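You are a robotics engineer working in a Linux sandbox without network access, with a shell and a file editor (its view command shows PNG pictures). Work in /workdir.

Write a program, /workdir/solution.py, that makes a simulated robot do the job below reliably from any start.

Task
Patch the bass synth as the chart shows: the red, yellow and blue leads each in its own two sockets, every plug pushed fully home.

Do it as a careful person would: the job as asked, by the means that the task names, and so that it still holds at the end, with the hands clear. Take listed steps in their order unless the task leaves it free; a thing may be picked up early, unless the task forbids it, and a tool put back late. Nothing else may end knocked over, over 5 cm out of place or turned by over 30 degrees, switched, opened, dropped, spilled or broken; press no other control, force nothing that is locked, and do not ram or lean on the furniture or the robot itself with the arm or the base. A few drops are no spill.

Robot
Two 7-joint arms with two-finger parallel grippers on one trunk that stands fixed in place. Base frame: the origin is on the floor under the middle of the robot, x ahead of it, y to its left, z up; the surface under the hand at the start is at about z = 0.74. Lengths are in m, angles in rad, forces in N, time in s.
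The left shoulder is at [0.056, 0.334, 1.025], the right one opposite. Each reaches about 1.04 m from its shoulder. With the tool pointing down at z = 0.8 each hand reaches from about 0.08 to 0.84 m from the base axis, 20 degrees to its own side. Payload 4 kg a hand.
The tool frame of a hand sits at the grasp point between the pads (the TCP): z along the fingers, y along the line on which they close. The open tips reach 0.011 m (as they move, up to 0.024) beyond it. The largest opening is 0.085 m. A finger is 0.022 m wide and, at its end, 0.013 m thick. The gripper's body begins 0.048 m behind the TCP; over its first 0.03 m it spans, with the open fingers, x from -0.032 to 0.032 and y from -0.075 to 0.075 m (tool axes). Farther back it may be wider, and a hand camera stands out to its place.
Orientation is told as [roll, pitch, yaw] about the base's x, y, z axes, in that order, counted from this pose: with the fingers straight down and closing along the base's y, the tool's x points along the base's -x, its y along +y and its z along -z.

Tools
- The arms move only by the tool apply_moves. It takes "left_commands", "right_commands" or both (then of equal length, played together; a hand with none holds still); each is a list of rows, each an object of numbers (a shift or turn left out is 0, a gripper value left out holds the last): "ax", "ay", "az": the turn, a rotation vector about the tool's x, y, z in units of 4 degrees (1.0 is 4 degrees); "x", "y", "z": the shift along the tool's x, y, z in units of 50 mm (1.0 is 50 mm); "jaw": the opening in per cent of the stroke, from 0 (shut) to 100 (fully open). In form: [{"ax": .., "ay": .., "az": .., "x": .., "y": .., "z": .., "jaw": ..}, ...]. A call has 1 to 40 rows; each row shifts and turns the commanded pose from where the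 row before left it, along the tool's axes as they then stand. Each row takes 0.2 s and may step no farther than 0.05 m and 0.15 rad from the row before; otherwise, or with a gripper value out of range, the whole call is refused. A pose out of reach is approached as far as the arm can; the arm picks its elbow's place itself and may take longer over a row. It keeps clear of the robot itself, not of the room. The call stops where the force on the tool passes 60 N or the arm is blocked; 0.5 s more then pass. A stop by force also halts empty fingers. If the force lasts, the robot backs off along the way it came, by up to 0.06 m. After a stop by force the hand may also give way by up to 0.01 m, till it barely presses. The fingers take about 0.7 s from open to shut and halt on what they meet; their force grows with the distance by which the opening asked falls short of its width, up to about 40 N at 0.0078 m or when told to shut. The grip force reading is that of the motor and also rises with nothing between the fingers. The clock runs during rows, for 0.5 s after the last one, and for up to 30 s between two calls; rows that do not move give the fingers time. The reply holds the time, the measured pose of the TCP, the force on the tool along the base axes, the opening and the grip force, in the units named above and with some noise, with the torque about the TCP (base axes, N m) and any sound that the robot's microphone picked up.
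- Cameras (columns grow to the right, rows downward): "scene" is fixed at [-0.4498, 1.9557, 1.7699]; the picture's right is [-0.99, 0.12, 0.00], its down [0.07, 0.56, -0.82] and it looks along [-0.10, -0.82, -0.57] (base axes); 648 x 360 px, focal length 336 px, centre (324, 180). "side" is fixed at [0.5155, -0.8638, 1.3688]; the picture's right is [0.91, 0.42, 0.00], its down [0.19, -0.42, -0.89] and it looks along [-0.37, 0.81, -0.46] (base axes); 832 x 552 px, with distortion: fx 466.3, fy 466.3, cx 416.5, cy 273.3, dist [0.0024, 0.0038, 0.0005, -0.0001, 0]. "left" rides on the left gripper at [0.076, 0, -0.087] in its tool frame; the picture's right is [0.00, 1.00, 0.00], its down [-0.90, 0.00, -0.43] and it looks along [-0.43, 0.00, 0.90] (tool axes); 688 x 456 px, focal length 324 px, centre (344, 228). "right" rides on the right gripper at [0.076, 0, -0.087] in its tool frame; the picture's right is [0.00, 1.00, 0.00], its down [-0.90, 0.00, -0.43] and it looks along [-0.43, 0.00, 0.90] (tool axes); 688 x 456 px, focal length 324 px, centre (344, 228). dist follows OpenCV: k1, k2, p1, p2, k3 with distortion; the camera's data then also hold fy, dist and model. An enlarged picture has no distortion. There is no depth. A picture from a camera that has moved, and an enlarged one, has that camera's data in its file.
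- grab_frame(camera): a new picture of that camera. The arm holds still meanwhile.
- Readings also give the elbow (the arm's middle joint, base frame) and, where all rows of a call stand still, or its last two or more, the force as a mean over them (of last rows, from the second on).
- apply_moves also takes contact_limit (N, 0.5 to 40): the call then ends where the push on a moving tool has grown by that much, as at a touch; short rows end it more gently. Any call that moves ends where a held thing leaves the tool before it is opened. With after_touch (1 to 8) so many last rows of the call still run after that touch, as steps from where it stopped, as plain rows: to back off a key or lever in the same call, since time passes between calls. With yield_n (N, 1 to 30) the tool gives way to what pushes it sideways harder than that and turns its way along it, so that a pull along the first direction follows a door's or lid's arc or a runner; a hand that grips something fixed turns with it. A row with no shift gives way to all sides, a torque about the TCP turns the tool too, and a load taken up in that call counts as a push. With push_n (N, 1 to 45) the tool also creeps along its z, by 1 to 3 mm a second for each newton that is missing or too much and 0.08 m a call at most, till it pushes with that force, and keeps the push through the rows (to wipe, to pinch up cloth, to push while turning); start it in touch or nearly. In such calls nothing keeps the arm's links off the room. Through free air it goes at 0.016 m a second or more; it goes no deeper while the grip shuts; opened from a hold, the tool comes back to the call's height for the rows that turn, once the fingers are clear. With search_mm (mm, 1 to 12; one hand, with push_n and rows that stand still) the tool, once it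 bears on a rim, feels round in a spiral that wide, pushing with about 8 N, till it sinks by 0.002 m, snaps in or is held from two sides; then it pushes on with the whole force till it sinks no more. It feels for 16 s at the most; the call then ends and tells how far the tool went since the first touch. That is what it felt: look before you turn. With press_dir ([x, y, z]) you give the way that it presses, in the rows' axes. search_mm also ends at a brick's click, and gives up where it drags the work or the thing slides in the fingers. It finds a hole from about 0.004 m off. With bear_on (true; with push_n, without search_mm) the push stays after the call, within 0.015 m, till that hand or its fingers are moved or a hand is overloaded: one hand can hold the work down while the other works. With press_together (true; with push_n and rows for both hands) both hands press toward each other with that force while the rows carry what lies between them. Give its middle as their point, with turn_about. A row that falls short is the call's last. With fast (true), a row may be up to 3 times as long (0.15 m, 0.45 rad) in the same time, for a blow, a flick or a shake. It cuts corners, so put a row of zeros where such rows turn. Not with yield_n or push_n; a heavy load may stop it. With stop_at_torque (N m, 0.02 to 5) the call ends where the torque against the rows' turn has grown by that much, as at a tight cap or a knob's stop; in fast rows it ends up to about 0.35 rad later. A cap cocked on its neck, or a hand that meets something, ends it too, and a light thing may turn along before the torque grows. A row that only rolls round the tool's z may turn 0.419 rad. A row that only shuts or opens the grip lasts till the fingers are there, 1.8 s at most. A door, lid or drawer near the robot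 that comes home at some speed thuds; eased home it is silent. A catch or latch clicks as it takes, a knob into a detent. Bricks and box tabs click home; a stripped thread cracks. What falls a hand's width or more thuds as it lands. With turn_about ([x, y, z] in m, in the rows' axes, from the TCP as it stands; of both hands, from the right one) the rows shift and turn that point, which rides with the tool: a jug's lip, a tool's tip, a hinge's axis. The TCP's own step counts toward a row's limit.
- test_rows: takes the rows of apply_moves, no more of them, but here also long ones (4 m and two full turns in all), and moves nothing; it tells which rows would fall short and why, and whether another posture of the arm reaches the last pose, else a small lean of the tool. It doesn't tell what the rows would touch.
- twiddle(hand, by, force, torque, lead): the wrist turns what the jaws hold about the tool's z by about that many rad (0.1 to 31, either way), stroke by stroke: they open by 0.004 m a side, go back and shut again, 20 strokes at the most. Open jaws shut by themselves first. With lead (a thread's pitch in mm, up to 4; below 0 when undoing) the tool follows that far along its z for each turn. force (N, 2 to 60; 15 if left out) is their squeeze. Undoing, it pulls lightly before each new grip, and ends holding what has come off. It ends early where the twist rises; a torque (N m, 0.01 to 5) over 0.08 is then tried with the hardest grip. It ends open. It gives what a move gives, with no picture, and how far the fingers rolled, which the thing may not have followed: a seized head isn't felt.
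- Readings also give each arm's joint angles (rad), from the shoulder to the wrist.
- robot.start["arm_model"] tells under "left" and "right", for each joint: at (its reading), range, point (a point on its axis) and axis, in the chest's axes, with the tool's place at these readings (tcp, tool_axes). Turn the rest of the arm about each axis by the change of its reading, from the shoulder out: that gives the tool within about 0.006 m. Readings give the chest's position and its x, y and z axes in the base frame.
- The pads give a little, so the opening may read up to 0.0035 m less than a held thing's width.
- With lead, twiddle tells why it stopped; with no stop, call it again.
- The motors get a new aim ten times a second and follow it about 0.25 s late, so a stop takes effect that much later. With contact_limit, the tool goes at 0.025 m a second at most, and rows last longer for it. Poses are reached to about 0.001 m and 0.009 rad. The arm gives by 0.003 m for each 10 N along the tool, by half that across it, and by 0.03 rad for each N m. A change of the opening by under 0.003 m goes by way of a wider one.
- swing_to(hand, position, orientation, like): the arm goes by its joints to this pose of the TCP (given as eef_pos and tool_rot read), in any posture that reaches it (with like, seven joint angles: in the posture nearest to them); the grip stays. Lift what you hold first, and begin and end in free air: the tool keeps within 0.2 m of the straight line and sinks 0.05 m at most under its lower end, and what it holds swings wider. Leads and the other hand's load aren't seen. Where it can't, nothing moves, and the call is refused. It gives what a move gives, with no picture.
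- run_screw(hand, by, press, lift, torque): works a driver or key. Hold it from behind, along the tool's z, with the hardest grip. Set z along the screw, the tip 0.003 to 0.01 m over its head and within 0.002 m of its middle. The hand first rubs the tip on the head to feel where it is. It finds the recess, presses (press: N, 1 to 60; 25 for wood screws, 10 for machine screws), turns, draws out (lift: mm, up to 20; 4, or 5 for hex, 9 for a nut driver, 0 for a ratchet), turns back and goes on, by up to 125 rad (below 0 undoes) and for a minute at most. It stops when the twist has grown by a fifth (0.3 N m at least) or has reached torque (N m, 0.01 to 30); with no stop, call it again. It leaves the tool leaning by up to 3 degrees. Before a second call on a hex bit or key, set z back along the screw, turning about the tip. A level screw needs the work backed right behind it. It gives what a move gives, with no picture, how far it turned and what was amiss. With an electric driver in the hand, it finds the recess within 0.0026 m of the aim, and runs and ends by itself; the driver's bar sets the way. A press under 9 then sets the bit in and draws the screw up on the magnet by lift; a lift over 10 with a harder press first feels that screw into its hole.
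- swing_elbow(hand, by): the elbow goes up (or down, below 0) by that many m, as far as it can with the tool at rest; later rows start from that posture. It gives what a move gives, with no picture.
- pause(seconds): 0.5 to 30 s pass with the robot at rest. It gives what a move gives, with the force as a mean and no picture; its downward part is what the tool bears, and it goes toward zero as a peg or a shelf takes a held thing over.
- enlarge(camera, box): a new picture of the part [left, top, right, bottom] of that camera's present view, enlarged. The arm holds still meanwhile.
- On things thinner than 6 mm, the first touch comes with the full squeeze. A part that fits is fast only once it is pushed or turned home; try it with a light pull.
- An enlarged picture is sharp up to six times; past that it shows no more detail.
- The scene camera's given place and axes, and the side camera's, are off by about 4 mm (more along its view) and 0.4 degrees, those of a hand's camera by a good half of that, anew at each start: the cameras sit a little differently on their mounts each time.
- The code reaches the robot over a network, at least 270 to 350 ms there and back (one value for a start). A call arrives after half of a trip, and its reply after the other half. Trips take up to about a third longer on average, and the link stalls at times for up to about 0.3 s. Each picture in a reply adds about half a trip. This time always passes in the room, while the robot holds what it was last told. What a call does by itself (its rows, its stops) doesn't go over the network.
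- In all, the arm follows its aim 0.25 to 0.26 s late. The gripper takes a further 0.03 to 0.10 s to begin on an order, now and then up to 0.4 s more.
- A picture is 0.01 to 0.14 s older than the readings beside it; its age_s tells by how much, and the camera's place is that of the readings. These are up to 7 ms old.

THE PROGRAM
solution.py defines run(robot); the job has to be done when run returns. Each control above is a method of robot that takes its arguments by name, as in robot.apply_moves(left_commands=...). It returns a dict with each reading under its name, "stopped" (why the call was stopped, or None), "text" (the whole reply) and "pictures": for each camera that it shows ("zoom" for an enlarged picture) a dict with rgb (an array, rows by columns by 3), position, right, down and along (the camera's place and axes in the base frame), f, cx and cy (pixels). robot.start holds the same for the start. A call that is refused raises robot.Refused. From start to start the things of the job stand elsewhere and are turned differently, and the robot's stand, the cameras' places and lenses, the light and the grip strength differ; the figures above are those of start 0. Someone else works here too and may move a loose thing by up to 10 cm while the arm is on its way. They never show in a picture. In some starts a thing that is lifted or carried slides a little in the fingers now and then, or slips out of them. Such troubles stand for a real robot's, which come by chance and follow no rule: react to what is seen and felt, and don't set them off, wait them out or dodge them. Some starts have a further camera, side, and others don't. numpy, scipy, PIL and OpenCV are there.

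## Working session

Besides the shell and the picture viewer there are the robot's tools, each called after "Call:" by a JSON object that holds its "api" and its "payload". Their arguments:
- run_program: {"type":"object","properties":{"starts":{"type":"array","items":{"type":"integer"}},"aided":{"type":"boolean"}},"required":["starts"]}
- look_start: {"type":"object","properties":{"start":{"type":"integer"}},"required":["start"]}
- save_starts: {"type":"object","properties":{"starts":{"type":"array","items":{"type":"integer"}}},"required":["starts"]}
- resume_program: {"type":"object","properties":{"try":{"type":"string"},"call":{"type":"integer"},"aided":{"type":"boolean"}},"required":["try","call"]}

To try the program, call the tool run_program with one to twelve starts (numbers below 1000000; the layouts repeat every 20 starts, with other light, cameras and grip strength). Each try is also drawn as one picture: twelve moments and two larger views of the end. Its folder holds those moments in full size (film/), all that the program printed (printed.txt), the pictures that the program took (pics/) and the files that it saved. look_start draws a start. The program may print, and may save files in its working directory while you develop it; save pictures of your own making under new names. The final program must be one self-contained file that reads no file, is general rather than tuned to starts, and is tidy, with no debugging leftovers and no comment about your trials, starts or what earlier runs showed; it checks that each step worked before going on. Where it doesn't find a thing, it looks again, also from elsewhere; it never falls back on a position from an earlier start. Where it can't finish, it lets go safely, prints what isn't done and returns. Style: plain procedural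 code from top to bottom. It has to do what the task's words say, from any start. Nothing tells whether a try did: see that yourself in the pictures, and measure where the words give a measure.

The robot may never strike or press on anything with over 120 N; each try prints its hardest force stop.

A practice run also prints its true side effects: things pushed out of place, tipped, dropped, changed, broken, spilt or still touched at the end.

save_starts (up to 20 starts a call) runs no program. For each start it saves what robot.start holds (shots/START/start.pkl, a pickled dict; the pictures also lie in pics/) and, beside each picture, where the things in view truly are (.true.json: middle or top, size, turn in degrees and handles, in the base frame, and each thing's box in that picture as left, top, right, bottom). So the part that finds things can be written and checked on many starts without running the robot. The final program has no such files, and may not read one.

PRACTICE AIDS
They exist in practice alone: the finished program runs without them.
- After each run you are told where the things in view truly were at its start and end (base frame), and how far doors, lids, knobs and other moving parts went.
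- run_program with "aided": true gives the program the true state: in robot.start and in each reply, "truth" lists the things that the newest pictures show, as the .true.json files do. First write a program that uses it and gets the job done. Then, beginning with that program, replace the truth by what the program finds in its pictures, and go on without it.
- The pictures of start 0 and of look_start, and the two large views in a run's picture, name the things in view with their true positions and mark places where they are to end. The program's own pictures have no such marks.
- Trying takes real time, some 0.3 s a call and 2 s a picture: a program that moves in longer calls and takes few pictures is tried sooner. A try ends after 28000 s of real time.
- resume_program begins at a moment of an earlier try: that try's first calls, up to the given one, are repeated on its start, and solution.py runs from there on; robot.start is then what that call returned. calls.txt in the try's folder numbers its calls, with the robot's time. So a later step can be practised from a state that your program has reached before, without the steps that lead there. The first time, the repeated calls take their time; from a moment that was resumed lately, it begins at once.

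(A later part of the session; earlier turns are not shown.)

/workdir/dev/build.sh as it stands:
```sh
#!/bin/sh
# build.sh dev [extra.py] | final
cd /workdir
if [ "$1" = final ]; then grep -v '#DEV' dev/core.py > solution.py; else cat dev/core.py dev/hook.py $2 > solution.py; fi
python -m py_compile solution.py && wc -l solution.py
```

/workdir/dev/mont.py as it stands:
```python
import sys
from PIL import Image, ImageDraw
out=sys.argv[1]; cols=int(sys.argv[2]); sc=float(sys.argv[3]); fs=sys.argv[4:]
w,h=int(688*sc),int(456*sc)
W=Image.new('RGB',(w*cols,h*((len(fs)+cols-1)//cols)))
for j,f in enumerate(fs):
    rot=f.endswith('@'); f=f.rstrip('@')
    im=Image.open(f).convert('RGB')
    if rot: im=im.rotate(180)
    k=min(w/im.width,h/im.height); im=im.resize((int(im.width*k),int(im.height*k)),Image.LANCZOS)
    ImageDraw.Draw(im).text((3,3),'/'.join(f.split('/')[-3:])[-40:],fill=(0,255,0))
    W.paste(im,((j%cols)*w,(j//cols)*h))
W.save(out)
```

```bash
cd /workdir; for r in 44 48 41; do echo == $r; grep -B400 -m1 'SETBACK blue a plug has to' runs/029_start$r/log.txt | grep -E '^==|SETBACK|INJECT|^plugs|FIT|short' | sed -E 's/, /,/g' | cut -c1-260 | tail -14; done
```

```text
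== 44
== step #22 t=67 blue held () unfit () seated () doubtful ()
plugs blue ((1.000,[[0.4384,-0.1548,0.7464],[-0.0313,-0.9971,-0.0687]]),(0.990,[[0.4462,0.1724,0.7464],[0.0263,0.9955,0.0908]]),(1.000,[[0.4456,0.1726,0.7464],[0.0197,0.9954,-0.0934]]),(0.980,[[0.4379,-0.1552,0.7464],[-0.0218,-0.9949,0.0983]])) options ((1.960
 FIT sight 0.985 [[0.4459,0.1719,0.7471],[0.0243,0.9996,0.0125]] d [0.3,-0.7,0.7] deg 6.080 TRUE err [-0.8,0.9,0.3] tilt 89.282 90
 FIT last look 1.000 [[0.4452,0.1714,0.7466],[0.0238,0.9993,0.0297]] d [-0.6,-0.5,-0.5] deg 0.983 TRUE err [-1.4,0.4,0.0] tilt 88.300 90
  short [-0.823,0.1265,0.7288]
== step #39 t=97 blue held (left) unfit () seated () doubtful ()
 FIT sight 1.000 [[0.3791,0.02,0.9327],[0.0436,0.0198,-0.9989]] d [-3.5,-12.1,22.5] deg 2.742 TRUE err [0.6,0.3,0.7] tilt 2.742 3
 FIT last look 1.000 [[0.3793,0.0209,0.932],[0.0514,0.0076,-0.9986]] d [0.3,0.9,-0.7] deg 0.828 TRUE err [1.0,1.0,0.1] tilt 2.978 3
  short [-1.0258,-0.1312,1.0682]
== step #56 t=142 blue held (left,right) unfit () seated () doubtful ()
 FIT grip 0.809 [[0.3847,-0.0887,0.9391],[-0.0041,-0.0149,-0.9999]] d [1.0,-0.4,0.5] deg 0.174 TRUE err [0.6,0.2,1.1] tilt 0.888 1 theta 57.752 slid -1.193 g 20.017 y 0.954
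SETBACK blue a plug has to be gripped afresh
== 48
== step #22 t=70 blue held () unfit () seated () doubtful ()
plugs blue ((1.000,[[0.427,-0.1435,0.7465],[0.007,-0.9962,-0.0863]]),(0.990,[[0.4258,0.1847,0.7464],[-0.0175,0.9937,0.1109]]),(0.990,[[0.425,0.1849,0.7464],[-0.0009,0.9896,-0.1441]]),(0.980,[[0.4268,-0.1418,0.7464],[0.0046,-0.9959,0.0903]])) options ((1.240,le
 FIT sight 0.985 [[0.4261,0.1842,0.7471],[-0.0067,1.0,0.0066]] d [1.2,-0.7,0.6] deg 8.668 TRUE err [0.1,0.2,0.2] tilt 89.622 90
 FIT last look 1.000 [[0.4261,0.1839,0.7467],[-0.0043,0.9996,0.0265]] d [0.0,-0.4,-0.3] deg 1.147 TRUE err [0.1,-0.1,0.1] tilt 88.483 90
  short [-0.1853,0.7691,-0.2506]
== step #39 t=100 blue held (left) unfit () seated () doubtful ()
 FIT sight 1.000 [[0.3665,0.0246,0.9299],[0.0368,0.0256,-0.999]] d [-5.5,-8.2,20.0] deg 2.566 TRUE err [-1.0,-0.1,0.9] tilt 2.566 3
 FIT last look 1.000 [[0.3668,0.0253,0.9286],[0.048,0.0189,-0.9987]] d [0.3,0.7,-1.3] deg 0.751 TRUE err [-0.6,0.6,-0.4] tilt 2.960 3
  short [-0.3926,0.189,-0.4484]
== step #56 t=147 blue held (left,right) unfit () seated () doubtful ()
 FIT grip 0.952 [[0.3694,-0.0897,0.9416],[0.0108,-0.0023,-0.9999]] d [-0.6,-0.3,0.8] deg 0.573 TRUE err [-0.4,0.3,0.6] tilt 0.632 0 theta 57.193 slid -0.768 g 18.720 y -0.630
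SETBACK blue a plug has to be gripped afresh
== 41
== step #22 t=70 blue held () unfit () seated () doubtful ()
INJECT blue ang-125
plugs blue ((0.730,[[0.4016,-0.1943,0.7464],[-0.0469,-0.9988,-0.0138]]),(0.960,[[0.418,0.1331,0.7464],[0.0419,0.9955,0.0852]]),(1.000,[[0.4174,0.1325,0.7464],[0.039,0.9977,-0.055]]),(0.990,[[0.4016,-0.1949,0.7464],[-0.0435,-0.991,0.1266]])) options ((7.810,lef
 FIT sight 1.000 [[0.402,-0.1945,0.7469],[-0.0475,-0.9989,0.005]] d [0.4,0.4,0.5] deg 6.988 TRUE err [-0.7,-0.5,-0.0] tilt 89.712 90
 FIT last look 1.000 [[0.4015,-0.1947,0.7468],[-0.0474,-0.9989,0.0047]] d [-0.5,-0.2,-0.1] deg 0.018 TRUE err [-1.1,-0.7,-0.2] tilt 89.728 90
  short [0.2236,-0.4289,-0.295]
== step #38 t=99 blue held (right) unfit () seated () doubtful ()
 FIT sight 1.000 [[0.3777,-0.0237,0.9112],[-0.0409,-0.0131,-0.9991]] d [7.6,11.1,3.1] deg 2.464 TRUE err [0.1,-0.9,0.2] tilt 2.464 3
 FIT last look 1.000 [[0.3782,-0.0244,0.9106],[-0.0425,-0.0142,-0.999]] d [0.5,-0.7,-0.5] deg 0.109 TRUE err [0.6,-1.6,-0.3] tilt 2.566 3
  short [0.1164,-1.1434,0.0925]
== step #55 t=145 blue held (right,left) unfit () seated () doubtful ()
 FIT grip 0.966 [[0.3728,0.0902,0.9417],[0.0047,-0.0007,-1.0]] d [1.3,0.5,0.5] deg 0.382 TRUE err [1.9,-0.8,-0.3] tilt 0.271 0 theta 56.970 slid 0.293 g 19.409 y -1.318
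SETBACK blue a plug has to be gripped afresh
```

```bash
cd /workdir; cp dev/core.py dev/core_v7.py; sh dev/build.sh final; cp solution.py dev/final_v2.py; grep -n -E 'trace|truth|DEV|pickle|open\(|print' solution.py; python - <<'EOF'
import ast,re,collections
s=open('/workdir/solution.py').read(); t=ast.parse(s)
names=[n.name for n in t.body if isinstance(n,(ast.FunctionDef,ast.ClassDef))]
for n in t.body:
    if isinstance(n,ast.Assign):
        names+=[x.id for tt in n.targets for x in ast.walk(tt) if isinstance(x,ast.Name)]
cnt=collections.Counter(x.id for x in ast.walk(t) if isinstance(x,ast.Name) and isinstance(x.ctx,ast.Load))
print('unused globals',[n for n in names if not cnt[n]])
for f in t.body:
    if isinstance(f,ast.FunctionDef):
        st={x.id for x in ast.walk(f) if isinstance(x,ast.Name) and isinstance(x.ctx,ast.Store)}|{a.arg for a in f.args.args}
        ld={x.id for x in ast.walk(f) if isinstance(x,ast.Name) and isinstance(x.ctx,ast.Load)}
        if st-ld-{'_'}: print(f.name,st-ld-{'_'})
import builtins
allst={x.id for x in ast.walk(t) if isinstance(x,ast.Name) and isinstance(x.ctx,ast.Store)}|{a.arg for a in ast.walk(t) if isinstance(a,ast.arg)}|set(names)|set(dir(builtins))|{'np','cv2','itertools','Rot','least_squares','map_coordinates','SimpleNamespace','setback'}
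print('undefined',set(cnt)-allst); print(max(len(l) for l in s.split('\n')))
EOF
ls runs | sed 's/.*start//' | sort -n | uniq | tr '\n' ' '; ls shots | tr '\n' ' '
```

```text
1370 solution.py
1022:            print(f'{colour} lead: {setback}')
1283:            print(f'{hand} hand: {setback}')
1298:            print(f'{colour} lead: {setback}')
1303:        print(f'{colour} lead: {setback}')
1322:            print(f'{hand} hand: {setback}')
1358:            print(setback)
1360:        print('Not done: no lead is patched.')
1368:            print('All three leads are patched.')
1370:    print('Not done:', ', '.join(f'the {colour} lead' for colour in COLOURS if not is_done(cell, colour)))
unused globals ['run']
undefined {'errors'}
127
0 1 2 3 4 5 6 7 8 9 10 11 12 13 14 15 16 17 18 19 20 21 24 25 26 27 28 29 30 31 39 40 41 43 44 45 46 47 48 49 50 51 54 59 79 99 119 139 159 179 199 219 239 259 279 1032 2053 3074 4095 5116 6137 7158 8179 9182 10203 11220 12247 0 1 10 11 12 13 14 15 16 17 18 19 2 3 4 5 6 7 8 9 
```

Call:
{"api": "run_program", "payload": {"starts": [13019,14001,15004,16005,17006,18008,19009,20010,21011,22007,23014,24003]}}

```text
start 13019: the program ran to its end; ended at 754 s after 370 calls; force stops 0; side effects: none; picture: runs/030_start13019/film.png
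truly, at the start (base frame, m): patch lead middle [0.416, 0.088, 0.743]; patch plug middle [0.464, 0.258, 0.747], turned 169.0 degrees; patch plug middle [0.349, -0.075, 0.747], turned -24.0 degrees; patch lead middle [0.405, 0.041, 0.745]; patch plug middle [0.365, 0.212, 0.746], turned 14.0 degrees; patch plug middle [0.432, -0.132, 0.746], turned -175.0 degrees; patch lead middle [0.543, 0.094, 0.743]; patch plug middle [0.598, 0.262, 0.747], turned 162.0 degrees; patch plug middle [0.488, -0.073, 0.747], turned -18.0 degrees; diffuser block middle [0.484, -0.427, 0.78], turned -92.0 degrees; bass synth tone knob middle [0.568, 0.05, 0.806], turned to 200.0 degrees (shut 0.0, open 300.0); diffuser block middle [0.412, -0.426, 0.78], turned -92.0 degrees; diffuser block middle [0.556, -0.425, 0.78], turned -93.0 degrees; bass synth tune knob middle [0.63, 0.051, 0.806], turned to 150.0 degrees (shut 0.0, open 300.0); diffuser block middle [0.34, -0.427, 0.78], turned -86.0 degrees; bass synth decay knob middle [0.569, -0.012, 0.806], turned to 120.0 degrees (shut 0.0, open 300.0)
truly, at the end (base frame, m): patch lead middle [0.578, -0.095, 0.908]; patch plug middle [0.605, -0.08, 0.807], turned 100.0 degrees; patch plug middle [0.559, -0.08, 0.807], turned -22.0 degrees; patch lead middle [0.587, -0.154, 0.906]; patch plug middle [0.559, -0.121, 0.807], turned 86.0 degrees; patch plug middle [0.606, -0.203, 0.807], turned 90.0 degrees; patch lead middle [0.597, -0.126, 0.847]; patch plug middle [0.651, -0.12, 0.807], turned 137.0 degrees; patch plug middle [0.56, -0.162, 0.807], turned 48.0 degrees; diffuser block middle [0.412, -0.426, 0.78], turned -92.0 degrees; diffuser block middle [0.484, -0.427, 0.78], turned -92.0 degrees; diffuser block middle [0.34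, -0.427, 0.78], turned -86.0 degrees; diffuser block middle [0.556, -0.425, 0.78], turned -93.0 degrees; demo tin middle [0.445, 0.44, 0.748], turned -90.0 degrees; harmonica box middle [0.36, 0.44, 0.751], turned -93.0 degrees; diffuser block middle [0.412, -0.505, 0.755], turned -90.0 degrees
truly, parts that move: bass synth tone knob turns from 0 (shut) to 300 (open) degrees: 200 at the start, 200 to 200 on the way, 200 at the end; bass synth tune knob turns from 0 (shut) to 300 (open) degrees: 150 at the start, 150 to 150 on the way, 150 at the end; bass synth decay knob turns from 0 (shut) to 300 (open) degrees: 120 at the start, 120 to 120 on the way, 120 at the end; bass synth rate knob turns from 0 (shut) to 300 (open) degrees: 90 at the start, 90 to 90 on the way, 90 at the end
blue lead: a plug has to be gripped afresh
All three leads are patched.

start 14001: the program ran to its end; ended at 724 s after 330 calls; force stops 0; side effects: none; picture: runs/030_start14001/film.png
truly, at the start (base frame, m): patch lead middle [0.33, 0.001, 0.743]; patch plug middle [0.332, 0.177, 0.747], turned -1.0 degrees; patch plug middle [0.329, -0.175, 0.747], turned -1.0 degrees; patch lead middle [0.41, -0.031, 0.743]; patch plug middle [0.418, 0.145, 0.747], turned -3.0 degrees; patch plug middle [0.402, -0.207, 0.747], turned -3.0 degrees; bass synth decay knob middle [0.519, 0.106, 0.805], turned to 120.0 degrees (shut 0.0, open 300.0); bass synth tone knob middle [0.529, 0.167, 0.805], turned to 200.0 degrees (shut 0.0, open 300.0); diffuser block middle [0.434, -0.377, 0.78], turned -92.0 degrees; diffuser block middle [0.506, -0.375, 0.78], turned -93.0 degrees; bass synth rate knob middle [0.58, 0.096, 0.805], turned to 90.0 degrees (shut 0.0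, open 300.0); bass synth tune knob middle [0.59, 0.157, 0.805], turned to 150.0 degrees (shut 0.0, open 300.0); diffuser block middle [0.362, -0.376, 0.78], turned -92.0 degrees; diffuser block middle [0.578, -0.38, 0.78], turned -94.0 degrees; bass synth middle [0.548, 0.034, 0.769], turned -99.0 degrees; diffuser block middle [0.29, -0.377, 0.78], turned -86.0 degrees
truly, at the end (base frame, m): patch lead middle [0.511, 0.018, 0.905]; patch plug middle [0.545, 0.033, 0.807], turned 95.0 degrees; patch plug middle [0.5, 0.04, 0.807], turned -21.0 degrees; patch lead middle [0.519, -0.051, 0.907]; patch plug middle [0.493, -0.001, 0.807], turned 91.0 degrees; patch plug middle [0.526, -0.089, 0.807], turned 73.0 degrees; patch lead middle [0.538, -0.051, 0.9]; patch plug middle [0.584, -0.015, 0.807], turned 91.0 degrees; patch plug middle [0.487, -0.041, 0.807], turned 64.0 degrees; diffuser block middle [0.434, -0.377, 0.78], turned -92.0 degrees; diffuser block middle [0.362, -0.376, 0.78], turned -92.0 degrees; diffuser block middle [0.506, -0.375, 0.78], turned -93.0 degrees; diffuser block middle [0.29, -0.377, 0.78], turned -86.0 degrees; diffuser block middle [0.434, -0.46, 0.755], turned -93.0 degrees; diffuser block middle [0.578, -0.38, 0.78], turned -94.0 degrees; diffuser block middle [0.362, -0.456, 0.755], turned -90.0 degrees
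truly, parts that move: bass synth decay knob turns from 0 (shut) to 300 (open) degrees: 120 at the start, 120 to 120 on the way, 120 at the end; bass synth tone knob turns from 0 (shut) to 300 (open) degrees: 200 at the start, 200 to 200 on the way, 200 at the end; bass synth rate knob turns from 0 (shut) to 300 (open) degrees: 90 at the start, 90 to 90 on the way, 90 at the end; bass synth tune knob turns from 0 (shut) to 300 (open) degrees: 150 at the start, 150 to 150 on the way, 150 at the end
blue lead: a plug has to be gripped afresh
All three leads are patched.

start 15004: the program ran to its end; ended at 136 s after 53 calls; force stops 0; side effects: none; picture: runs/030_start15004/film.png
truly, at the start (base frame, m): patch lead middle [0.364, 0.142, 0.743]; patch plug middle [0.394, 0.316, 0.747], turned -10.0 degrees; patch plug middle [0.333, -0.031, 0.747], turned -10.0 degrees; patch lead middle [0.371, -0.035, 0.743]; patch plug middle [0.382, 0.141, 0.747], turned -4.0 degrees; patch plug middle [0.359, -0.21, 0.747], turned -4.0 degrees; patch lead middle [0.442, 0.008, 0.743]; patch plug middle [0.447, 0.184, 0.747], turned -2.0 degrees; patch plug middle [0.437, -0.168, 0.747], turned -2.0 degrees; bass synth tone knob middle [0.537, 0.134, 0.805], turned to 200.0 degrees (shut 0.0, open 300.0); bass synth tune knob middle [0.599, 0.129, 0.805], turned to 150.0 degrees (shut 0.0, open 300.0); bass synth decay knob middle [0.532, 0.072, 0.805], turned to 120.0 degrees (shut 0.0, open 300.0); bass synth rate knob middle [0.594, 0.067, 0.805], turned to 90.0 degrees (shut 0.0, open 300.0); diffuser block middle [0.412, -0.376, 0.78], turned -92.0 degrees; diffuser block middle [0.34, -0.377, 0.78], turned -86.0 degrees; diffuser block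 middle [0.484, -0.377, 0.78], turned -92.0 degrees
truly, at the end (base frame, m): patch lead middle [0.364, 0.142, 0.743]; patch plug middle [0.394, 0.316, 0.747], turned -10.0 degrees; patch plug middle [0.333, -0.031, 0.747], turned -10.0 degrees; patch lead middle [0.371, -0.035, 0.743]; patch plug middle [0.382, 0.141, 0.747], turned -4.0 degrees; patch plug middle [0.359, -0.21, 0.747], turned -4.0 degrees; patch lead middle [0.442, 0.008, 0.743]; patch plug middle [0.447, 0.184, 0.747], turned -2.0 degrees; patch plug middle [0.437, -0.168, 0.747], turned -2.0 degrees; bass synth decay knob middle [0.532, 0.072, 0.805], turned to 120.0 degrees (shut 0.0, open 300.0); bass synth rate knob middle [0.594, 0.067, 0.805], turned to 90.0 degrees (shut 0.0, open 300.0); bass synth tone knob middle [0.537, 0.134, 0.805], turned to 200.0 degrees (shut 0.0, open 300.0); bass synth tune knob middle [0.599, 0.129, 0.805], turned to 150.0 degrees (shut 0.0, open 300.0); bass synth middle [0.566, 0.003, 0.769], turned -95.0 degrees; diffuser block middle [0.412, -0.376, 0.78], turned -92.0 degrees; patch chart middle [0.799, -0.023, 0.873], turned -87.0 degrees
truly, parts that move: bass synth tone knob turns from 0 (shut) to 300 (open) degrees: 200 at the start, 200 to 200 on the way, 200 at the end; bass synth tune knob turns from 0 (shut) to 300 (open) degrees: 150 at the start, 150 to 150 on the way, 150 at the end; bass synth decay knob turns from 0 (shut) to 300 (open) degrees: 120 at the start, 120 to 120 on the way, 120 at the end; bass synth rate knob turns from 0 (shut) to 300 (open) degrees: 90 at the start, 90 to 90 on the way, 90 at the end
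the sockets are not in view
the sockets are not in view
the sockets are not in view
the sockets are not in view
Not done: no lead is patched.

start 16005: the program ran to its end; ended at 690 s after 326 calls; force stops 0; side effects: none; picture: runs/030_start16005/film.png
truly, at the start (base frame, m): patch lead middle [0.36, -0.071, 0.743]; patch plug middle [0.358, 0.105, 0.747], turned 1.0 degrees; patch plug middle [0.363, -0.247, 0.747], turned 1.0 degrees; patch lead middle [0.503, 0.055, 0.743]; patch plug middle [0.496, 0.231, 0.747], turned 2.0 degrees; patch plug middle [0.51, -0.121, 0.747], turned 2.0 degrees; patch lead middle [0.448, 0.015, 0.743]; patch plug middle [0.446, 0.191, 0.747], turned 1.0 degrees; patch plug middle [0.451, -0.161, 0.747], turned 1.0 degrees; bass synth tone knob middle [0.584, 0.109, 0.805], turned to 200.0 degrees (shut 0.0, open 300.0); bass synth decay knob middle [0.583, 0.047, 0.805], turned to 120.0 degrees (shut 0.0, open 300.0); bass synth tune knob middle [0.646, 0.107, 0.805], turned to 150.0 degrees (shut 0.0, open 300.0); bass synth rate knob middle [0.645, 0.045, 0.805], turned to 90.0 degrees (shut 0.0, open 300.0); diffuser block middle [0.484, -0.427, 0.78], turned -92.0 degrees; diffuser block middle [0.412, -0.426, 0.78], turned -92.0 degrees; diffuser block middle [0.556, -0.425, 0.78], turned -93.0 degrees
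truly, at the end (base frame, m): patch lead middle [0.586, -0.041, 0.905]; patch plug middle [0.618, -0.022, 0.807], turned 103.0 degrees; patch plug middle [0.572, -0.021, 0.807], turned -5.0 degrees; patch lead middle [0.602, -0.112, 0.906]; patch plug middle [0.572, -0.062, 0.807], turned 111.0 degrees; patch plug middle [0.616, -0.145, 0.807], turned 65.0 degrees; patch lead middle [0.614, -0.078, 0.908]; patch plug middle [0.664, -0.064, 0.807], turned 94.0 degrees; patch plug middle [0.571, -0.103, 0.807], turned 74.0 degrees; diffuser block middle [0.412, -0.426, 0.78], turned -92.0 degrees; diffuser block middle [0.484, -0.427, 0.78], turned -92.0 degrees; diffuser block middle [0.34, -0.427, 0.78], turned -86.0 degrees; diffuser block middle [0.556, -0.425, 0.78], turned -93.0 degrees; demo tin middle [0.445, 0.44, 0.748], turned -90.0 degrees; harmonica box middle [0.36, 0.44, 0.751], turned -93.0 degrees; diffuser block middle [0.412, -0.505, 0.755], turned -90.0 degrees
truly, parts that move: bass synth tone knob turns from 0 (shut) to 300 (open) degrees: 200 at the start, 200 to 200 on the way, 200 at the end; bass synth decay knob turns from 0 (shut) to 300 (open) degrees: 120 at the start, 120 to 120 on the way, 120 at the end; bass synth tune knob turns from 0 (shut) to 300 (open) degrees: 150 at the start, 150 to 150 on the way, 150 at the end; bass synth rate knob turns from 0 (shut) to 300 (open) degrees: 90 at the start, 90 to 90 on the way, 90 at the end
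All three leads are patched.

start 17006: the program ran to its end; ended at 712 s after 325 calls; force stops 0; side effects: none; picture: runs/030_start17006/film.png
truly, at the start (base frame, m): patch lead middle [0.333, -0.035, 0.743]; patch plug middle [0.344, 0.141, 0.747], turned -3.0 degrees; patch plug middle [0.323, -0.21, 0.747], turned -3.0 degrees; patch lead middle [0.405, -0.062, 0.743]; patch plug middle [0.413, 0.113, 0.747], turned -3.0 degrees; patch plug middle [0.397, -0.238, 0.747], turned -3.0 degrees; patch lead middle [0.476, 0.001, 0.743]; patch plug middle [0.475, 0.177, 0.747], turned 0.0 degrees; patch plug middle [0.477, -0.174, 0.747], turned 0.0 degrees; bass synth tone knob middle [0.548, 0.112, 0.805], turned to 200.0 degrees (shut 0.0, open 300.0); bass synth decay knob middle [0.551, 0.05, 0.805], turned to 120.0 degrees (shut 0.0, open 300.0); bass synth tune knob middle [0.61, 0.115, 0.805], turned to 150.0 degrees (shut 0.0, open 300.0); bass synth rate knob middle [0.612, 0.053, 0.805], turned to 90.0 degrees (shut 0.0, open 300.0); bass synth middle [0.593, -0.014, 0.769], turned -88.0 degrees; diffuser block middle [0.412, -0.426, 0.78], turned -92.0 degrees; diffuser block middle [0.484, -0.427, 0.78], turned -92.0 degrees
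truly, at the end (base frame, m): patch lead middle [0.558, -0.036, 0.905]; patch plug middle [0.59, -0.016, 0.807], turned 93.0 degrees; patch plug middle [0.545, -0.018, 0.807], turned -9.0 degrees; patch lead middle [0.577, -0.093, 0.908]; patch plug middle [0.546, -0.059, 0.807], turned 99.0 degrees; patch plug middle [0.596, -0.139, 0.807], turned 77.0 degrees; patch lead middle [0.59, -0.08, 0.907]; patch plug middle [0.638, -0.055, 0.807], turned 95.0 degrees; patch plug middle [0.548, -0.1, 0.807], turned 68.0 degrees; diffuser block middle [0.412, -0.426, 0.78], turned -92.0 degrees; diffuser block middle [0.484, -0.427, 0.78], turned -92.0 degrees; diffuser block middle [0.34, -0.427, 0.78], turned -86.0 degrees; diffuser block middle [0.556, -0.425, 0.78], turned -93.0 degrees; demo tin middle [0.445, 0.44, 0.748], turned -90.0 degrees; harmonica box middle [0.36, 0.44, 0.751], turned -93.0 degrees; diffuser block middle [0.412, -0.505, 0.755], turned -90.0 degrees
truly, parts that move: bass synth tone knob turns from 0 (shut) to 300 (open) degrees: 200 at the start, 200 to 200 on the way, 200 at the end; bass synth decay knob turns from 0 (shut) to 300 (open) degrees: 120 at the start, 120 to 120 on the way, 120 at the end; bass synth tune knob turns from 0 (shut) to 300 (open) degrees: 150 at the start, 150 to 150 on the way, 150 at the end; bass synth rate knob turns from 0 (shut) to 300 (open) degrees: 90 at the start, 90 to 90 on the way, 90 at the end
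blue lead: a plug has to be gripped afresh
All three leads are patched.

start 18008: the program ran to its end; ended at 748 s after 334 calls; force stops 0; side effects: none; picture: runs/030_start18008/film.png
truly, at the start (base frame, m): patch lead middle [0.294, 0.021, 0.743]; patch plug middle [0.282, 0.196, 0.747], turned 4.0 degrees; patch plug middle [0.306, -0.155, 0.747], turned 4.0 degrees; patch lead middle [0.359, -0.036, 0.743]; patch plug middle [0.353, 0.14, 0.747], turned 2.0 degrees; patch plug middle [0.365, -0.211, 0.747], turned 2.0 degrees; patch lead middle [0.427, 0.021, 0.743]; patch plug middle [0.426, 0.197, 0.747], turned 0.0 degrees; patch plug middle [0.427, -0.155, 0.747], turned 0.0 degrees; bass synth tone knob middle [0.49, 0.129, 0.805], turned to 200.0 degrees (shut 0.0, open 300.0); bass synth tune knob middle [0.552, 0.132, 0.805], turned to 150.0 degrees (shut 0.0, open 300.0); bass synth decay knob middle [0.493, 0.067, 0.805], turned to 120.0 degrees (shut 0.0, open 300.0); bass synth rate knob middle [0.555, 0.07, 0.805], turned to 90.0 degrees (shut 0.0, open 300.0); bass synth middle [0.536, 0.003, 0.769], turned -87.0 degrees; diffuser block middle [0.434, -0.377, 0.78], turned -92.0 degrees; diffuser block middle [0.362, -0.376, 0.78], turned -92.0 degrees
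truly, at the end (base frame, m): patch lead middle [0.503, -0.021, 0.905]; patch plug middle [0.534, 0.001, 0.807], turned 106.0 degrees; patch plug middle [0.488, -0.002, 0.807], turned -6.0 degrees; patch lead middle [0.523, -0.091, 0.906]; patch plug middle [0.49, -0.042, 0.807], turned 112.0 degrees; patch plug middle [0.54, -0.122, 0.807], turned 57.0 degrees; patch lead middle [0.533, -0.055, 0.907]; patch plug middle [0.582, -0.037, 0.807], turned 94.0 degrees; patch plug middle [0.492, -0.084, 0.807], turned 75.0 degrees; diffuser block middle [0.434, -0.377, 0.78], turned -92.0 degrees; diffuser block middle [0.362, -0.376, 0.78], turned -92.0 degrees; diffuser block middle [0.506, -0.375, 0.78], turned -93.0 degrees; diffuser block middle [0.29, -0.377, 0.78], turned -86.0 degrees; diffuser block middle [0.434, -0.46, 0.755], turned -93.0 degrees; diffuser block middle [0.578, -0.38, 0.78], turned -94.0 degrees; diffuser block middle [0.362, -0.456, 0.755], turned -90.0 degrees
truly, parts that move: bass synth tone knob turns from 0 (shut) to 300 (open) degrees: 200 at the start, 200 to 200 on the way, 200 at the end; bass synth tune knob turns from 0 (shut) to 300 (open) degrees: 150 at the start, 150 to 150 on the way, 150 at the end; bass synth decay knob turns from 0 (shut) to 300 (open) degrees: 120 at the start, 120 to 120 on the way, 120 at the end; bass synth rate knob turns from 0 (shut) to 300 (open) degrees: 90 at the start, 90 to 90 on the way, 90 at the end
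blue lead: a plug has to be gripped afresh
All three leads are patched.

start 19009: the program ran to its end; ended at 696 s after 331 calls; force stops 0; side effects: none; picture: runs/030_start19009/film.png
truly, at the start (base frame, m): patch lead middle [0.371, 0.039, 0.743]; patch plug middle [0.384, 0.215, 0.747], turned -4.0 degrees; patch plug middle [0.357, -0.136, 0.747], turned -4.0 degrees; patch lead middle [0.398, -0.063, 0.743]; patch plug middle [0.418, 0.112, 0.747], turned -7.0 degrees; patch plug middle [0.378, -0.238, 0.747], turned -7.0 degrees; patch lead middle [0.492, 0.078, 0.743]; patch plug middle [0.532, 0.25, 0.747], turned -13.0 degrees; patch plug middle [0.453, -0.093, 0.747], turned -13.0 degrees; bass synth tone knob middle [0.593, 0.128, 0.805], turned to 200.0 degrees (shut 0.0, open 300.0); bass synth decay knob middle [0.582, 0.067, 0.805], turned to 120.0 degrees (shut 0.0, open 300.0); diffuser block middle [0.484, -0.427, 0.78], turned -92.0 degrees; diffuser block middle [0.412, -0.426, 0.78], turned -92.0 degrees; diffuser block middle [0.556, -0.425, 0.78], turned -93.0 degrees; diffuser block middle [0.34, -0.427, 0.78], turned -86.0 degrees; bass synth tune knob middle [0.654, 0.116, 0.805], turned to 150.0 degrees (shut 0.0, open 300.0)
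truly, at the end (base frame, m): patch lead middle [0.58, -0.011, 0.909]; patch plug middle [0.606, -0.007, 0.807], turned 88.0 degrees; patch plug middle [0.56, 0.002, 0.807], turned -3.0 degrees; patch lead middle [0.571, -0.092, 0.907]; patch plug middle [0.553, -0.039, 0.807], turned 106.0 degrees; patch plug middle [0.583, -0.128, 0.807], turned 63.0 degrees; patch lead middle [0.592, -0.07, 0.908]; patch plug middle [0.643, -0.056, 0.807], turned 106.0 degrees; patch plug middle [0.545, -0.079, 0.807], turned 64.0 degrees; diffuser block middle [0.412, -0.426, 0.78], turned -92.0 degrees; diffuser block middle [0.484, -0.427, 0.78], turned -92.0 degrees; diffuser block middle [0.34, -0.427, 0.78], turned -86.0 degrees; diffuser block middle [0.556, -0.425, 0.78], turned -93.0 degrees; demo tin middle [0.445, 0.44, 0.748], turned -90.0 degrees; harmonica box middle [0.36, 0.44, 0.751], turned -93.0 degrees; diffuser block middle [0.412, -0.505, 0.755], turned -90.0 degrees
truly, parts that move: bass synth tone knob turns from 0 (shut) to 300 (open) degrees: 200 at the start, 200 to 200 on the way, 200 at the end; bass synth decay knob turns from 0 (shut) to 300 (open) degrees: 120 at the start, 120 to 120 on the way, 120 at the end; bass synth tune knob turns from 0 (shut) to 300 (open) degrees: 150 at the start, 150 to 150 on the way, 150 at the end; bass synth rate knob turns from 0 (shut) to 300 (open) degrees: 90 at the start, 90 to 90 on the way, 90 at the end
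blue lead: a plug has to be gripped afresh
All three leads are patched.

start 20010: the program ran to its end; ended at 678 s after 322 calls; force stops 0; side effects: none; picture: runs/030_start20010/film.png
truly, at the start (base frame, m): patch lead middle [0.388, 0.09, 0.743]; patch plug middle [0.416, 0.264, 0.747], turned -9.0 degrees; patch plug middle [0.359, -0.084, 0.747], turned -9.0 degrees; patch lead middle [0.451, -0.01, 0.743]; patch plug middle [0.461, 0.166, 0.747], turned -4.0 degrees; patch plug middle [0.44, -0.185, 0.747], turned -4.0 degrees; patch lead middle [0.487, 0.004, 0.743]; patch plug middle [0.5, 0.179, 0.747], turned -4.0 degrees; patch plug middle [0.474, -0.172, 0.747], turned -4.0 degrees; bass synth tone knob middle [0.591, 0.164, 0.805], turned to 200.0 degrees (shut 0.0, open 300.0); bass synth decay knob middle [0.599, 0.102, 0.805], turned to 120.0 degrees (shut 0.0, open 300.0); bass synth tune knob middle [0.653, 0.172, 0.805], turned to 150.0 degrees (shut 0.0, open 300.0); diffuser block middle [0.462, -0.376, 0.78], turned -92.0 degrees; diffuser block middle [0.534, -0.377, 0.78], turned -92.0 degrees; bass synth rate knob middle [0.661, 0.11, 0.805], turned to 90.0 degrees (shut 0.0, open 300.0); diffuser block middle [0.39, -0.377, 0.78], turned -86.0 degrees
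truly, at the end (base frame, m): patch lead middle [0.621, 0.027, 0.909]; patch plug middle [0.645, 0.04, 0.807], turned 95.0 degrees; patch plug middle [0.599, 0.034, 0.807], turned 5.0 degrees; patch lead middle [0.64, -0.053, 0.906]; patch plug middle [0.604, -0.007, 0.807], turned 106.0 degrees; patch plug middle [0.661, -0.083, 0.807], turned 64.0 degrees; patch lead middle [0.65, -0.015, 0.908]; patch plug middle [0.696, 0.005, 0.807], turned 91.0 degrees; patch plug middle [0.61, -0.048, 0.807], turned 86.0 degrees; diffuser block middle [0.39, -0.377, 0.78], turned -86.0 degrees; diffuser block middle [0.462, -0.376, 0.78], turned -92.0 degrees; diffuser block middle [0.534, -0.377, 0.78], turned -92.0 degrees; diffuser block middle [0.39, -0.457, 0.755], turned -91.0 degrees; diffuser block middle [0.462, -0.455, 0.755], turned -90.0 degrees; harmonica box middle [0.41, 0.49, 0.751], turned -93.0 degrees; diffuser block middle [0.606, -0.375, 0.78], turned -93.0 degrees
truly, parts that move: bass synth tone knob turns from 0 (shut) to 300 (open) degrees: 200 at the start, 200 to 200 on the way, 200 at the end; bass synth decay knob turns from 0 (shut) to 300 (open) degrees: 120 at the start, 120 to 120 on the way, 120 at the end; bass synth tune knob turns from 0 (shut) to 300 (open) degrees: 150 at the start, 150 to 150 on the way, 150 at the end; bass synth rate knob turns from 0 (shut) to 300 (open) degrees: 90 at the start, 90 to 90 on the way, 90 at the end
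All three leads are patched.

start 21011: the program ran to its end; ended at 740 s after 330 calls; force stops 0; side effects: none; picture: runs/030_start21011/film.png
truly, at the start (base frame, m): patch lead middle [0.302, 0.051, 0.743]; patch plug middle [0.322, 0.226, 0.747], turned -7.0 degrees; patch plug middle [0.282, -0.124, 0.747], turned -7.0 degrees; patch lead middle [0.365, -0.039, 0.743]; patch plug middle [0.358, 0.137, 0.747], turned 2.0 degrees; patch plug middle [0.371, -0.215, 0.747], turned 2.0 degrees; patch lead middle [0.42, -0.025, 0.743]; patch plug middle [0.401, 0.15, 0.747], turned 6.0 degrees; patch plug middle [0.438, -0.2, 0.747], turned 6.0 degrees; bass synth tone knob middle [0.541, 0.115, 0.805], turned to 200.0 degrees (shut 0.0, open 300.0); bass synth tune knob middle [0.603, 0.108, 0.805], turned to 150.0 degrees (shut 0.0, open 300.0); bass synth decay knob middle [0.534, 0.054, 0.805], turned to 120.0 degrees (shut 0.0, open 300.0); bass synth rate knob middle [0.596, 0.047, 0.805], turned to 90.0 degrees (shut 0.0, open 300.0); diffuser block middle [0.506, -0.375, 0.78], turned -93.0 degrees; diffuser block middle [0.434, -0.377, 0.78], turned -92.0 degrees; diffuser block middle [0.578, -0.38, 0.78], turned -94.0 degrees
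truly, at the end (base frame, m): patch lead middle [0.53, -0.034, 0.905]; patch plug middle [0.563, -0.018, 0.807], turned 103.0 degrees; patch plug middle [0.517, -0.013, 0.807], turned -15.0 degrees; patch lead middle [0.536, -0.105, 0.907]; patch plug middle [0.512, -0.053, 0.807], turned 107.0 degrees; patch plug middle [0.548, -0.14, 0.807], turned 62.0 degrees; patch lead middle [0.553, -0.094, 0.906]; patch plug middle [0.604, -0.064, 0.807], turned 102.0 degrees; patch plug middle [0.508, -0.094, 0.807], turned 64.0 degrees; diffuser block middle [0.434, -0.377, 0.78], turned -92.0 degrees; diffuser block middle [0.362, -0.376, 0.78], turned -92.0 degrees; diffuser block middle [0.506, -0.375, 0.78], turned -93.0 degrees; diffuser block middle [0.29, -0.377, 0.78], turned -86.0 degrees; diffuser block middle [0.434, -0.46, 0.755], turned -93.0 degrees; diffuser block middle [0.578, -0.38, 0.78], turned -94.0 degrees; diffuser block middle [0.362, -0.456, 0.755], turned -90.0 degrees
truly, parts that move: bass synth tone knob turns from 0 (shut) to 300 (open) degrees: 200 at the start, 200 to 200 on the way, 200 at the end; bass synth tune knob turns from 0 (shut) to 300 (open) degrees: 150 at the start, 150 to 150 on the way, 150 at the end; bass synth decay knob turns from 0 (shut) to 300 (open) degrees: 120 at the start, 120 to 120 on the way, 120 at the end; bass synth rate knob turns from 0 (shut) to 300 (open) degrees: 90 at the start, 90 to 90 on the way, 90 at the end
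All three leads are patched.

start 22007: the program ran to its end; ended at 699 s after 318 calls; force stops 0; side effects: none; picture: runs/030_start22007/film.png
truly, at the start (base frame, m): patch lead middle [0.399, 0.006, 0.743]; patch plug middle [0.375, 0.18, 0.747], turned -172.0 degrees; patch plug middle [0.422, -0.169, 0.747], turned 8.0 degrees; patch lead middle [0.414, 0.096, 0.745]; patch plug middle [0.444, 0.269, 0.746], turned 169.0 degrees; patch plug middle [0.38, -0.076, 0.747], turned -8.0 degrees; patch lead middle [0.488, 0.065, 0.743]; patch plug middle [0.482, 0.241, 0.747], turned 2.0 degrees; patch plug middle [0.494, -0.111, 0.747], turned 2.0 degrees; diffuser block middle [0.534, -0.327, 0.78], turned -92.0 degrees; diffuser block middle [0.462, -0.326, 0.78], turned -92.0 degrees; diffuser block middle [0.606, -0.325, 0.78], turned -93.0 degrees; diffuser block middle [0.39, -0.327, 0.78], turned -86.0 degrees; bass synth tone knob middle [0.63, 0.172, 0.805], turned to 200.0 degrees (shut 0.0, open 300.0); diffuser block middle [0.678, -0.33, 0.78], turned -94.0 degrees; bass synth decay knob middle [0.618, 0.111, 0.805], turned to 120.0 degrees (shut 0.0, open 300.0)
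truly, at the end (base frame, m): patch lead middle [0.608, 0.023, 0.905]; patch plug middle [0.641, 0.037, 0.807], turned 105.0 degrees; patch plug middle [0.596, 0.046, 0.807], turned -15.0 degrees; patch lead middle [0.608, -0.048, 0.907]; patch plug middle [0.587, 0.006, 0.807], turned 119.0 degrees; patch plug middle [0.617, -0.084, 0.807], turned 55.0 degrees; patch lead middle [0.624, -0.037, 0.906]; patch plug middle [0.678, -0.012, 0.807], turned 93.0 degrees; patch plug middle [0.579, -0.034, 0.807], turned 65.0 degrees; diffuser block middle [0.39, -0.327, 0.78], turned -86.0 degrees; diffuser block middle [0.462, -0.326, 0.78], turned -92.0 degrees; diffuser block middle [0.534, -0.327, 0.78], turned -92.0 degrees; diffuser block middle [0.39, -0.407, 0.755], turned -91.0 degrees; diffuser block middle [0.462, -0.405, 0.755], turned -90.0 degrees; diffuser block middle [0.534, -0.41, 0.755], turned -93.0 degrees; diffuser block middle [0.606, -0.325, 0.78], turned -93.0 degrees
truly, parts that move: bass synth tone knob turns from 0 (shut) to 300 (open) degrees: 200 at the start, 200 to 200 on the way, 200 at the end; bass synth decay knob turns from 0 (shut) to 300 (open) degrees: 120 at the start, 120 to 120 on the way, 120 at the end; bass synth rate knob turns from 0 (shut) to 300 (open) degrees: 90 at the start, 90 to 90 on the way, 90 at the end; bass synth tune knob turns from 0 (shut) to 300 (open) degrees: 150 at the start, 150 to 150 on the way, 150 at the end
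All three leads are patched.

start 23014: the program ran to its end; ended at 638 s after 305 calls; force stops 0; side effects: none; picture: runs/030_start23014/film.png
truly, at the start (base frame, m): patch lead middle [0.362, 0.083, 0.744]; patch plug middle [0.374, 0.259, 0.747], turned -4.0 degrees; patch plug middle [0.341, -0.091, 0.747], turned 24.0 degrees; patch lead middle [0.359, -0.014, 0.744]; patch plug middle [0.38, 0.16, 0.747], turned -1.0 degrees; patch plug middle [0.338, -0.189, 0.747], turned 172.0 degrees; patch lead middle [0.461, -0.036, 0.743]; patch plug middle [0.491, 0.138, 0.747], turned -10.0 degrees; patch plug middle [0.43, -0.209, 0.747], turned -10.0 degrees; diffuser block middle [0.484, -0.377, 0.78], turned -92.0 degrees; diffuser block middle [0.412, -0.376, 0.78], turned -92.0 degrees; diffuser block middle [0.556, -0.375, 0.78], turned -93.0 degrees; diffuser block middle [0.34, -0.377, 0.78], turned -86.0 degrees; diffuser block middle [0.628, -0.38, 0.78], turned -94.0 degrees; bass synth tone knob middle [0.58, 0.127, 0.805], turned to 200.0 degrees (shut 0.0, open 300.0); bass synth decay knob middle [0.584, 0.065, 0.805], turned to 120.0 degrees (shut 0.0, open 300.0)
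truly, at the end (base frame, m): patch lead middle [0.594, -0.022, 0.905]; patch plug middle [0.624, 0.0, 0.807], turned 121.0 degrees; patch plug middle [0.578, -0.003, 0.807], turned -17.0 degrees; patch lead middle [0.612, -0.076, 0.908]; patch plug middle [0.581, -0.044, 0.807], turned 86.0 degrees; patch plug middle [0.631, -0.123, 0.807], turned 88.0 degrees; patch lead middle [0.626, -0.066, 0.907]; patch plug middle [0.673, -0.038, 0.807], turned 94.0 degrees; patch plug middle [0.583, -0.085, 0.807], turned 88.0 degrees; diffuser block middle [0.412, -0.376, 0.78], turned -92.0 degrees; diffuser block middle [0.484, -0.377, 0.78], turned -92.0 degrees; diffuser block middle [0.34, -0.377, 0.78], turned -86.0 degrees; diffuser block middle [0.556, -0.375, 0.78], turned -93.0 degrees; diffuser block middle [0.412, -0.455, 0.755], turned -90.0 degrees; diffuser block middle [0.484, -0.46, 0.755], turned -93.0 degrees; diffuser block middle [0.34, -0.457, 0.755], turned -91.0 degrees
truly, parts that move: bass synth tone knob turns from 0 (shut) to 300 (open) degrees: 200 at the start, 200 to 200 on the way, 200 at the end; bass synth decay knob turns from 0 (shut) to 300 (open) degrees: 120 at the start, 120 to 120 on the way, 120 at the end; bass synth rate knob turns from 0 (shut) to 300 (open) degrees: 90 at the start, 90 to 90 on the way, 90 at the end; bass synth tune knob turns from 0 (shut) to 300 (open) degrees: 150 at the start, 150 to 150 on the way, 150 at the end
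All three leads are patched.

start 24003: the program ran to its end; ended at 754 s after 344 calls; force stops 0; side effects: none; picture: runs/030_start24003/film.png
truly, at the start (base frame, m): patch lead middle [0.366, 0.061, 0.743]; patch plug middle [0.374, -0.115, 0.747], turned 3.0 degrees; patch lead middle [0.396, -0.05, 0.743]; patch plug middle [0.416, 0.125, 0.747], turned -4.0 degrees; patch plug middle [0.366, -0.224, 0.747], turned 169.0 degrees; patch lead middle [0.46, 0.044, 0.743]; patch plug middle [0.478, 0.219, 0.747], turned -6.0 degrees; patch plug middle [0.442, -0.132, 0.747], turned -6.0 degrees; bass synth tone knob middle [0.527, 0.099, 0.805], turned to 200.0 degrees (shut 0.0, open 300.0); bass synth tune knob middle [0.589, 0.096, 0.805], turned to 150.0 degrees (shut 0.0, open 300.0); bass synth decay knob middle [0.524, 0.037, 0.805], turned to 120.0 degrees (shut 0.0, open 300.0); bass synth rate knob middle [0.586, 0.034, 0.805], turned to 90.0 degrees (shut 0.0, open 300.0); diffuser block middle [0.484, -0.427, 0.78], turned -92.0 degrees; diffuser block middle [0.412, -0.426, 0.78], turned -92.0 degrees; diffuser block middle [0.556, -0.425, 0.78], turned -93.0 degrees; diffuser block middle [0.34, -0.427, 0.78], turned -86.0 degrees
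truly, at the end (base frame, m): patch lead middle [0.527, -0.052, 0.905]; patch plug middle [0.559, -0.033, 0.807], turned 107.0 degrees; patch plug middle [0.513, -0.031, 0.807], turned -12.0 degrees; patch lead middle [0.545, -0.106, 0.905]; patch plug middle [0.511, -0.072, 0.807], turned 92.0 degrees; patch plug middle [0.554, -0.156, 0.807], turned 76.0 degrees; patch lead middle [0.553, -0.105, 0.907]; patch plug middle [0.603, -0.075, 0.807], turned 104.0 degrees; patch plug middle [0.509, -0.113, 0.807], turned 64.0 degrees; diffuser block middle [0.412, -0.426, 0.78], turned -92.0 degrees; diffuser block middle [0.484, -0.427, 0.78], turned -92.0 degrees; diffuser block middle [0.34, -0.427, 0.78], turned -86.0 degrees; diffuser block middle [0.556, -0.425, 0.78], turned -93.0 degrees; demo tin middle [0.445, 0.44, 0.748], turned -90.0 degrees; harmonica box middle [0.36, 0.44, 0.751], turned -93.0 degrees; diffuser block middle [0.412, -0.505, 0.755], turned -90.0 degrees
truly, parts that move: bass synth tone knob turns from 0 (shut) to 300 (open) degrees: 200 at the start, 200 to 200 on the way, 200 at the end; bass synth tune knob turns from 0 (shut) to 300 (open) degrees: 150 at the start, 150 to 150 on the way, 150 at the end; bass synth decay knob turns from 0 (shut) to 300 (open) degrees: 120 at the start, 120 to 120 on the way, 120 at the end; bass synth rate knob turns from 0 (shut) to 300 (open) degrees: 90 at the start, 90 to 90 on the way, 90 at the end
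blue lead: a plug has to be gripped afresh
All three leads are patched.
```

```bash
cd /workdir; ls runs/030_start15004/pics | grep png | tr '\n' ' '; cut -c1-110 runs/030_start15004/calls.txt | head -24; P=runs/030_start15004/pics; python dev/mont.py /tmp/v/m.png 3 0.7 $(ls $P/*.png | grep -v -E 'scene|side' | sed -n 3,8p)
```

```text
000_left.png 000_right.png 000_scene.png 000_side.png 006_right.png 009_zoom.png 011_zoom.png 014_zoom.png 020_zoom.png 024_right.png 027_zoom.png 029_zoom.png 032_zoom.png 038_zoom.png 042_right.png 045_zoom.png 047_zoom.png 050_zoom.png 055_zoom.png 059_right.png 062_zoom.png 064_zoom.png 067_zoom.png 072_zoom.png 1 1.8 s apply_moves
2 8.4 s swing_to
3 13.7 s swing_to
4 14.1 s grab_frame
5 19.0 s apply_moves
6 19.4 s enlarge
7 23.0 s apply_moves
8 23.4 s enlarge
9 27.0 s apply_moves
10 27.4 s enlarge
11 32.3 s apply_moves
12 35.4 s apply_moves
13 39.5 s apply_moves
14 39.9 s enlarge
15 44.6 s swing_to
16 45.9 s swing_to
17 46.2 s grab_frame
18 51.4 s apply_moves
19 51.8 s enlarge
20 55.4 s apply_moves
21 55.7 s enlarge
22 59.4 s apply_moves
23 59.7 s enlarge
24 64.5 s apply_moves
```

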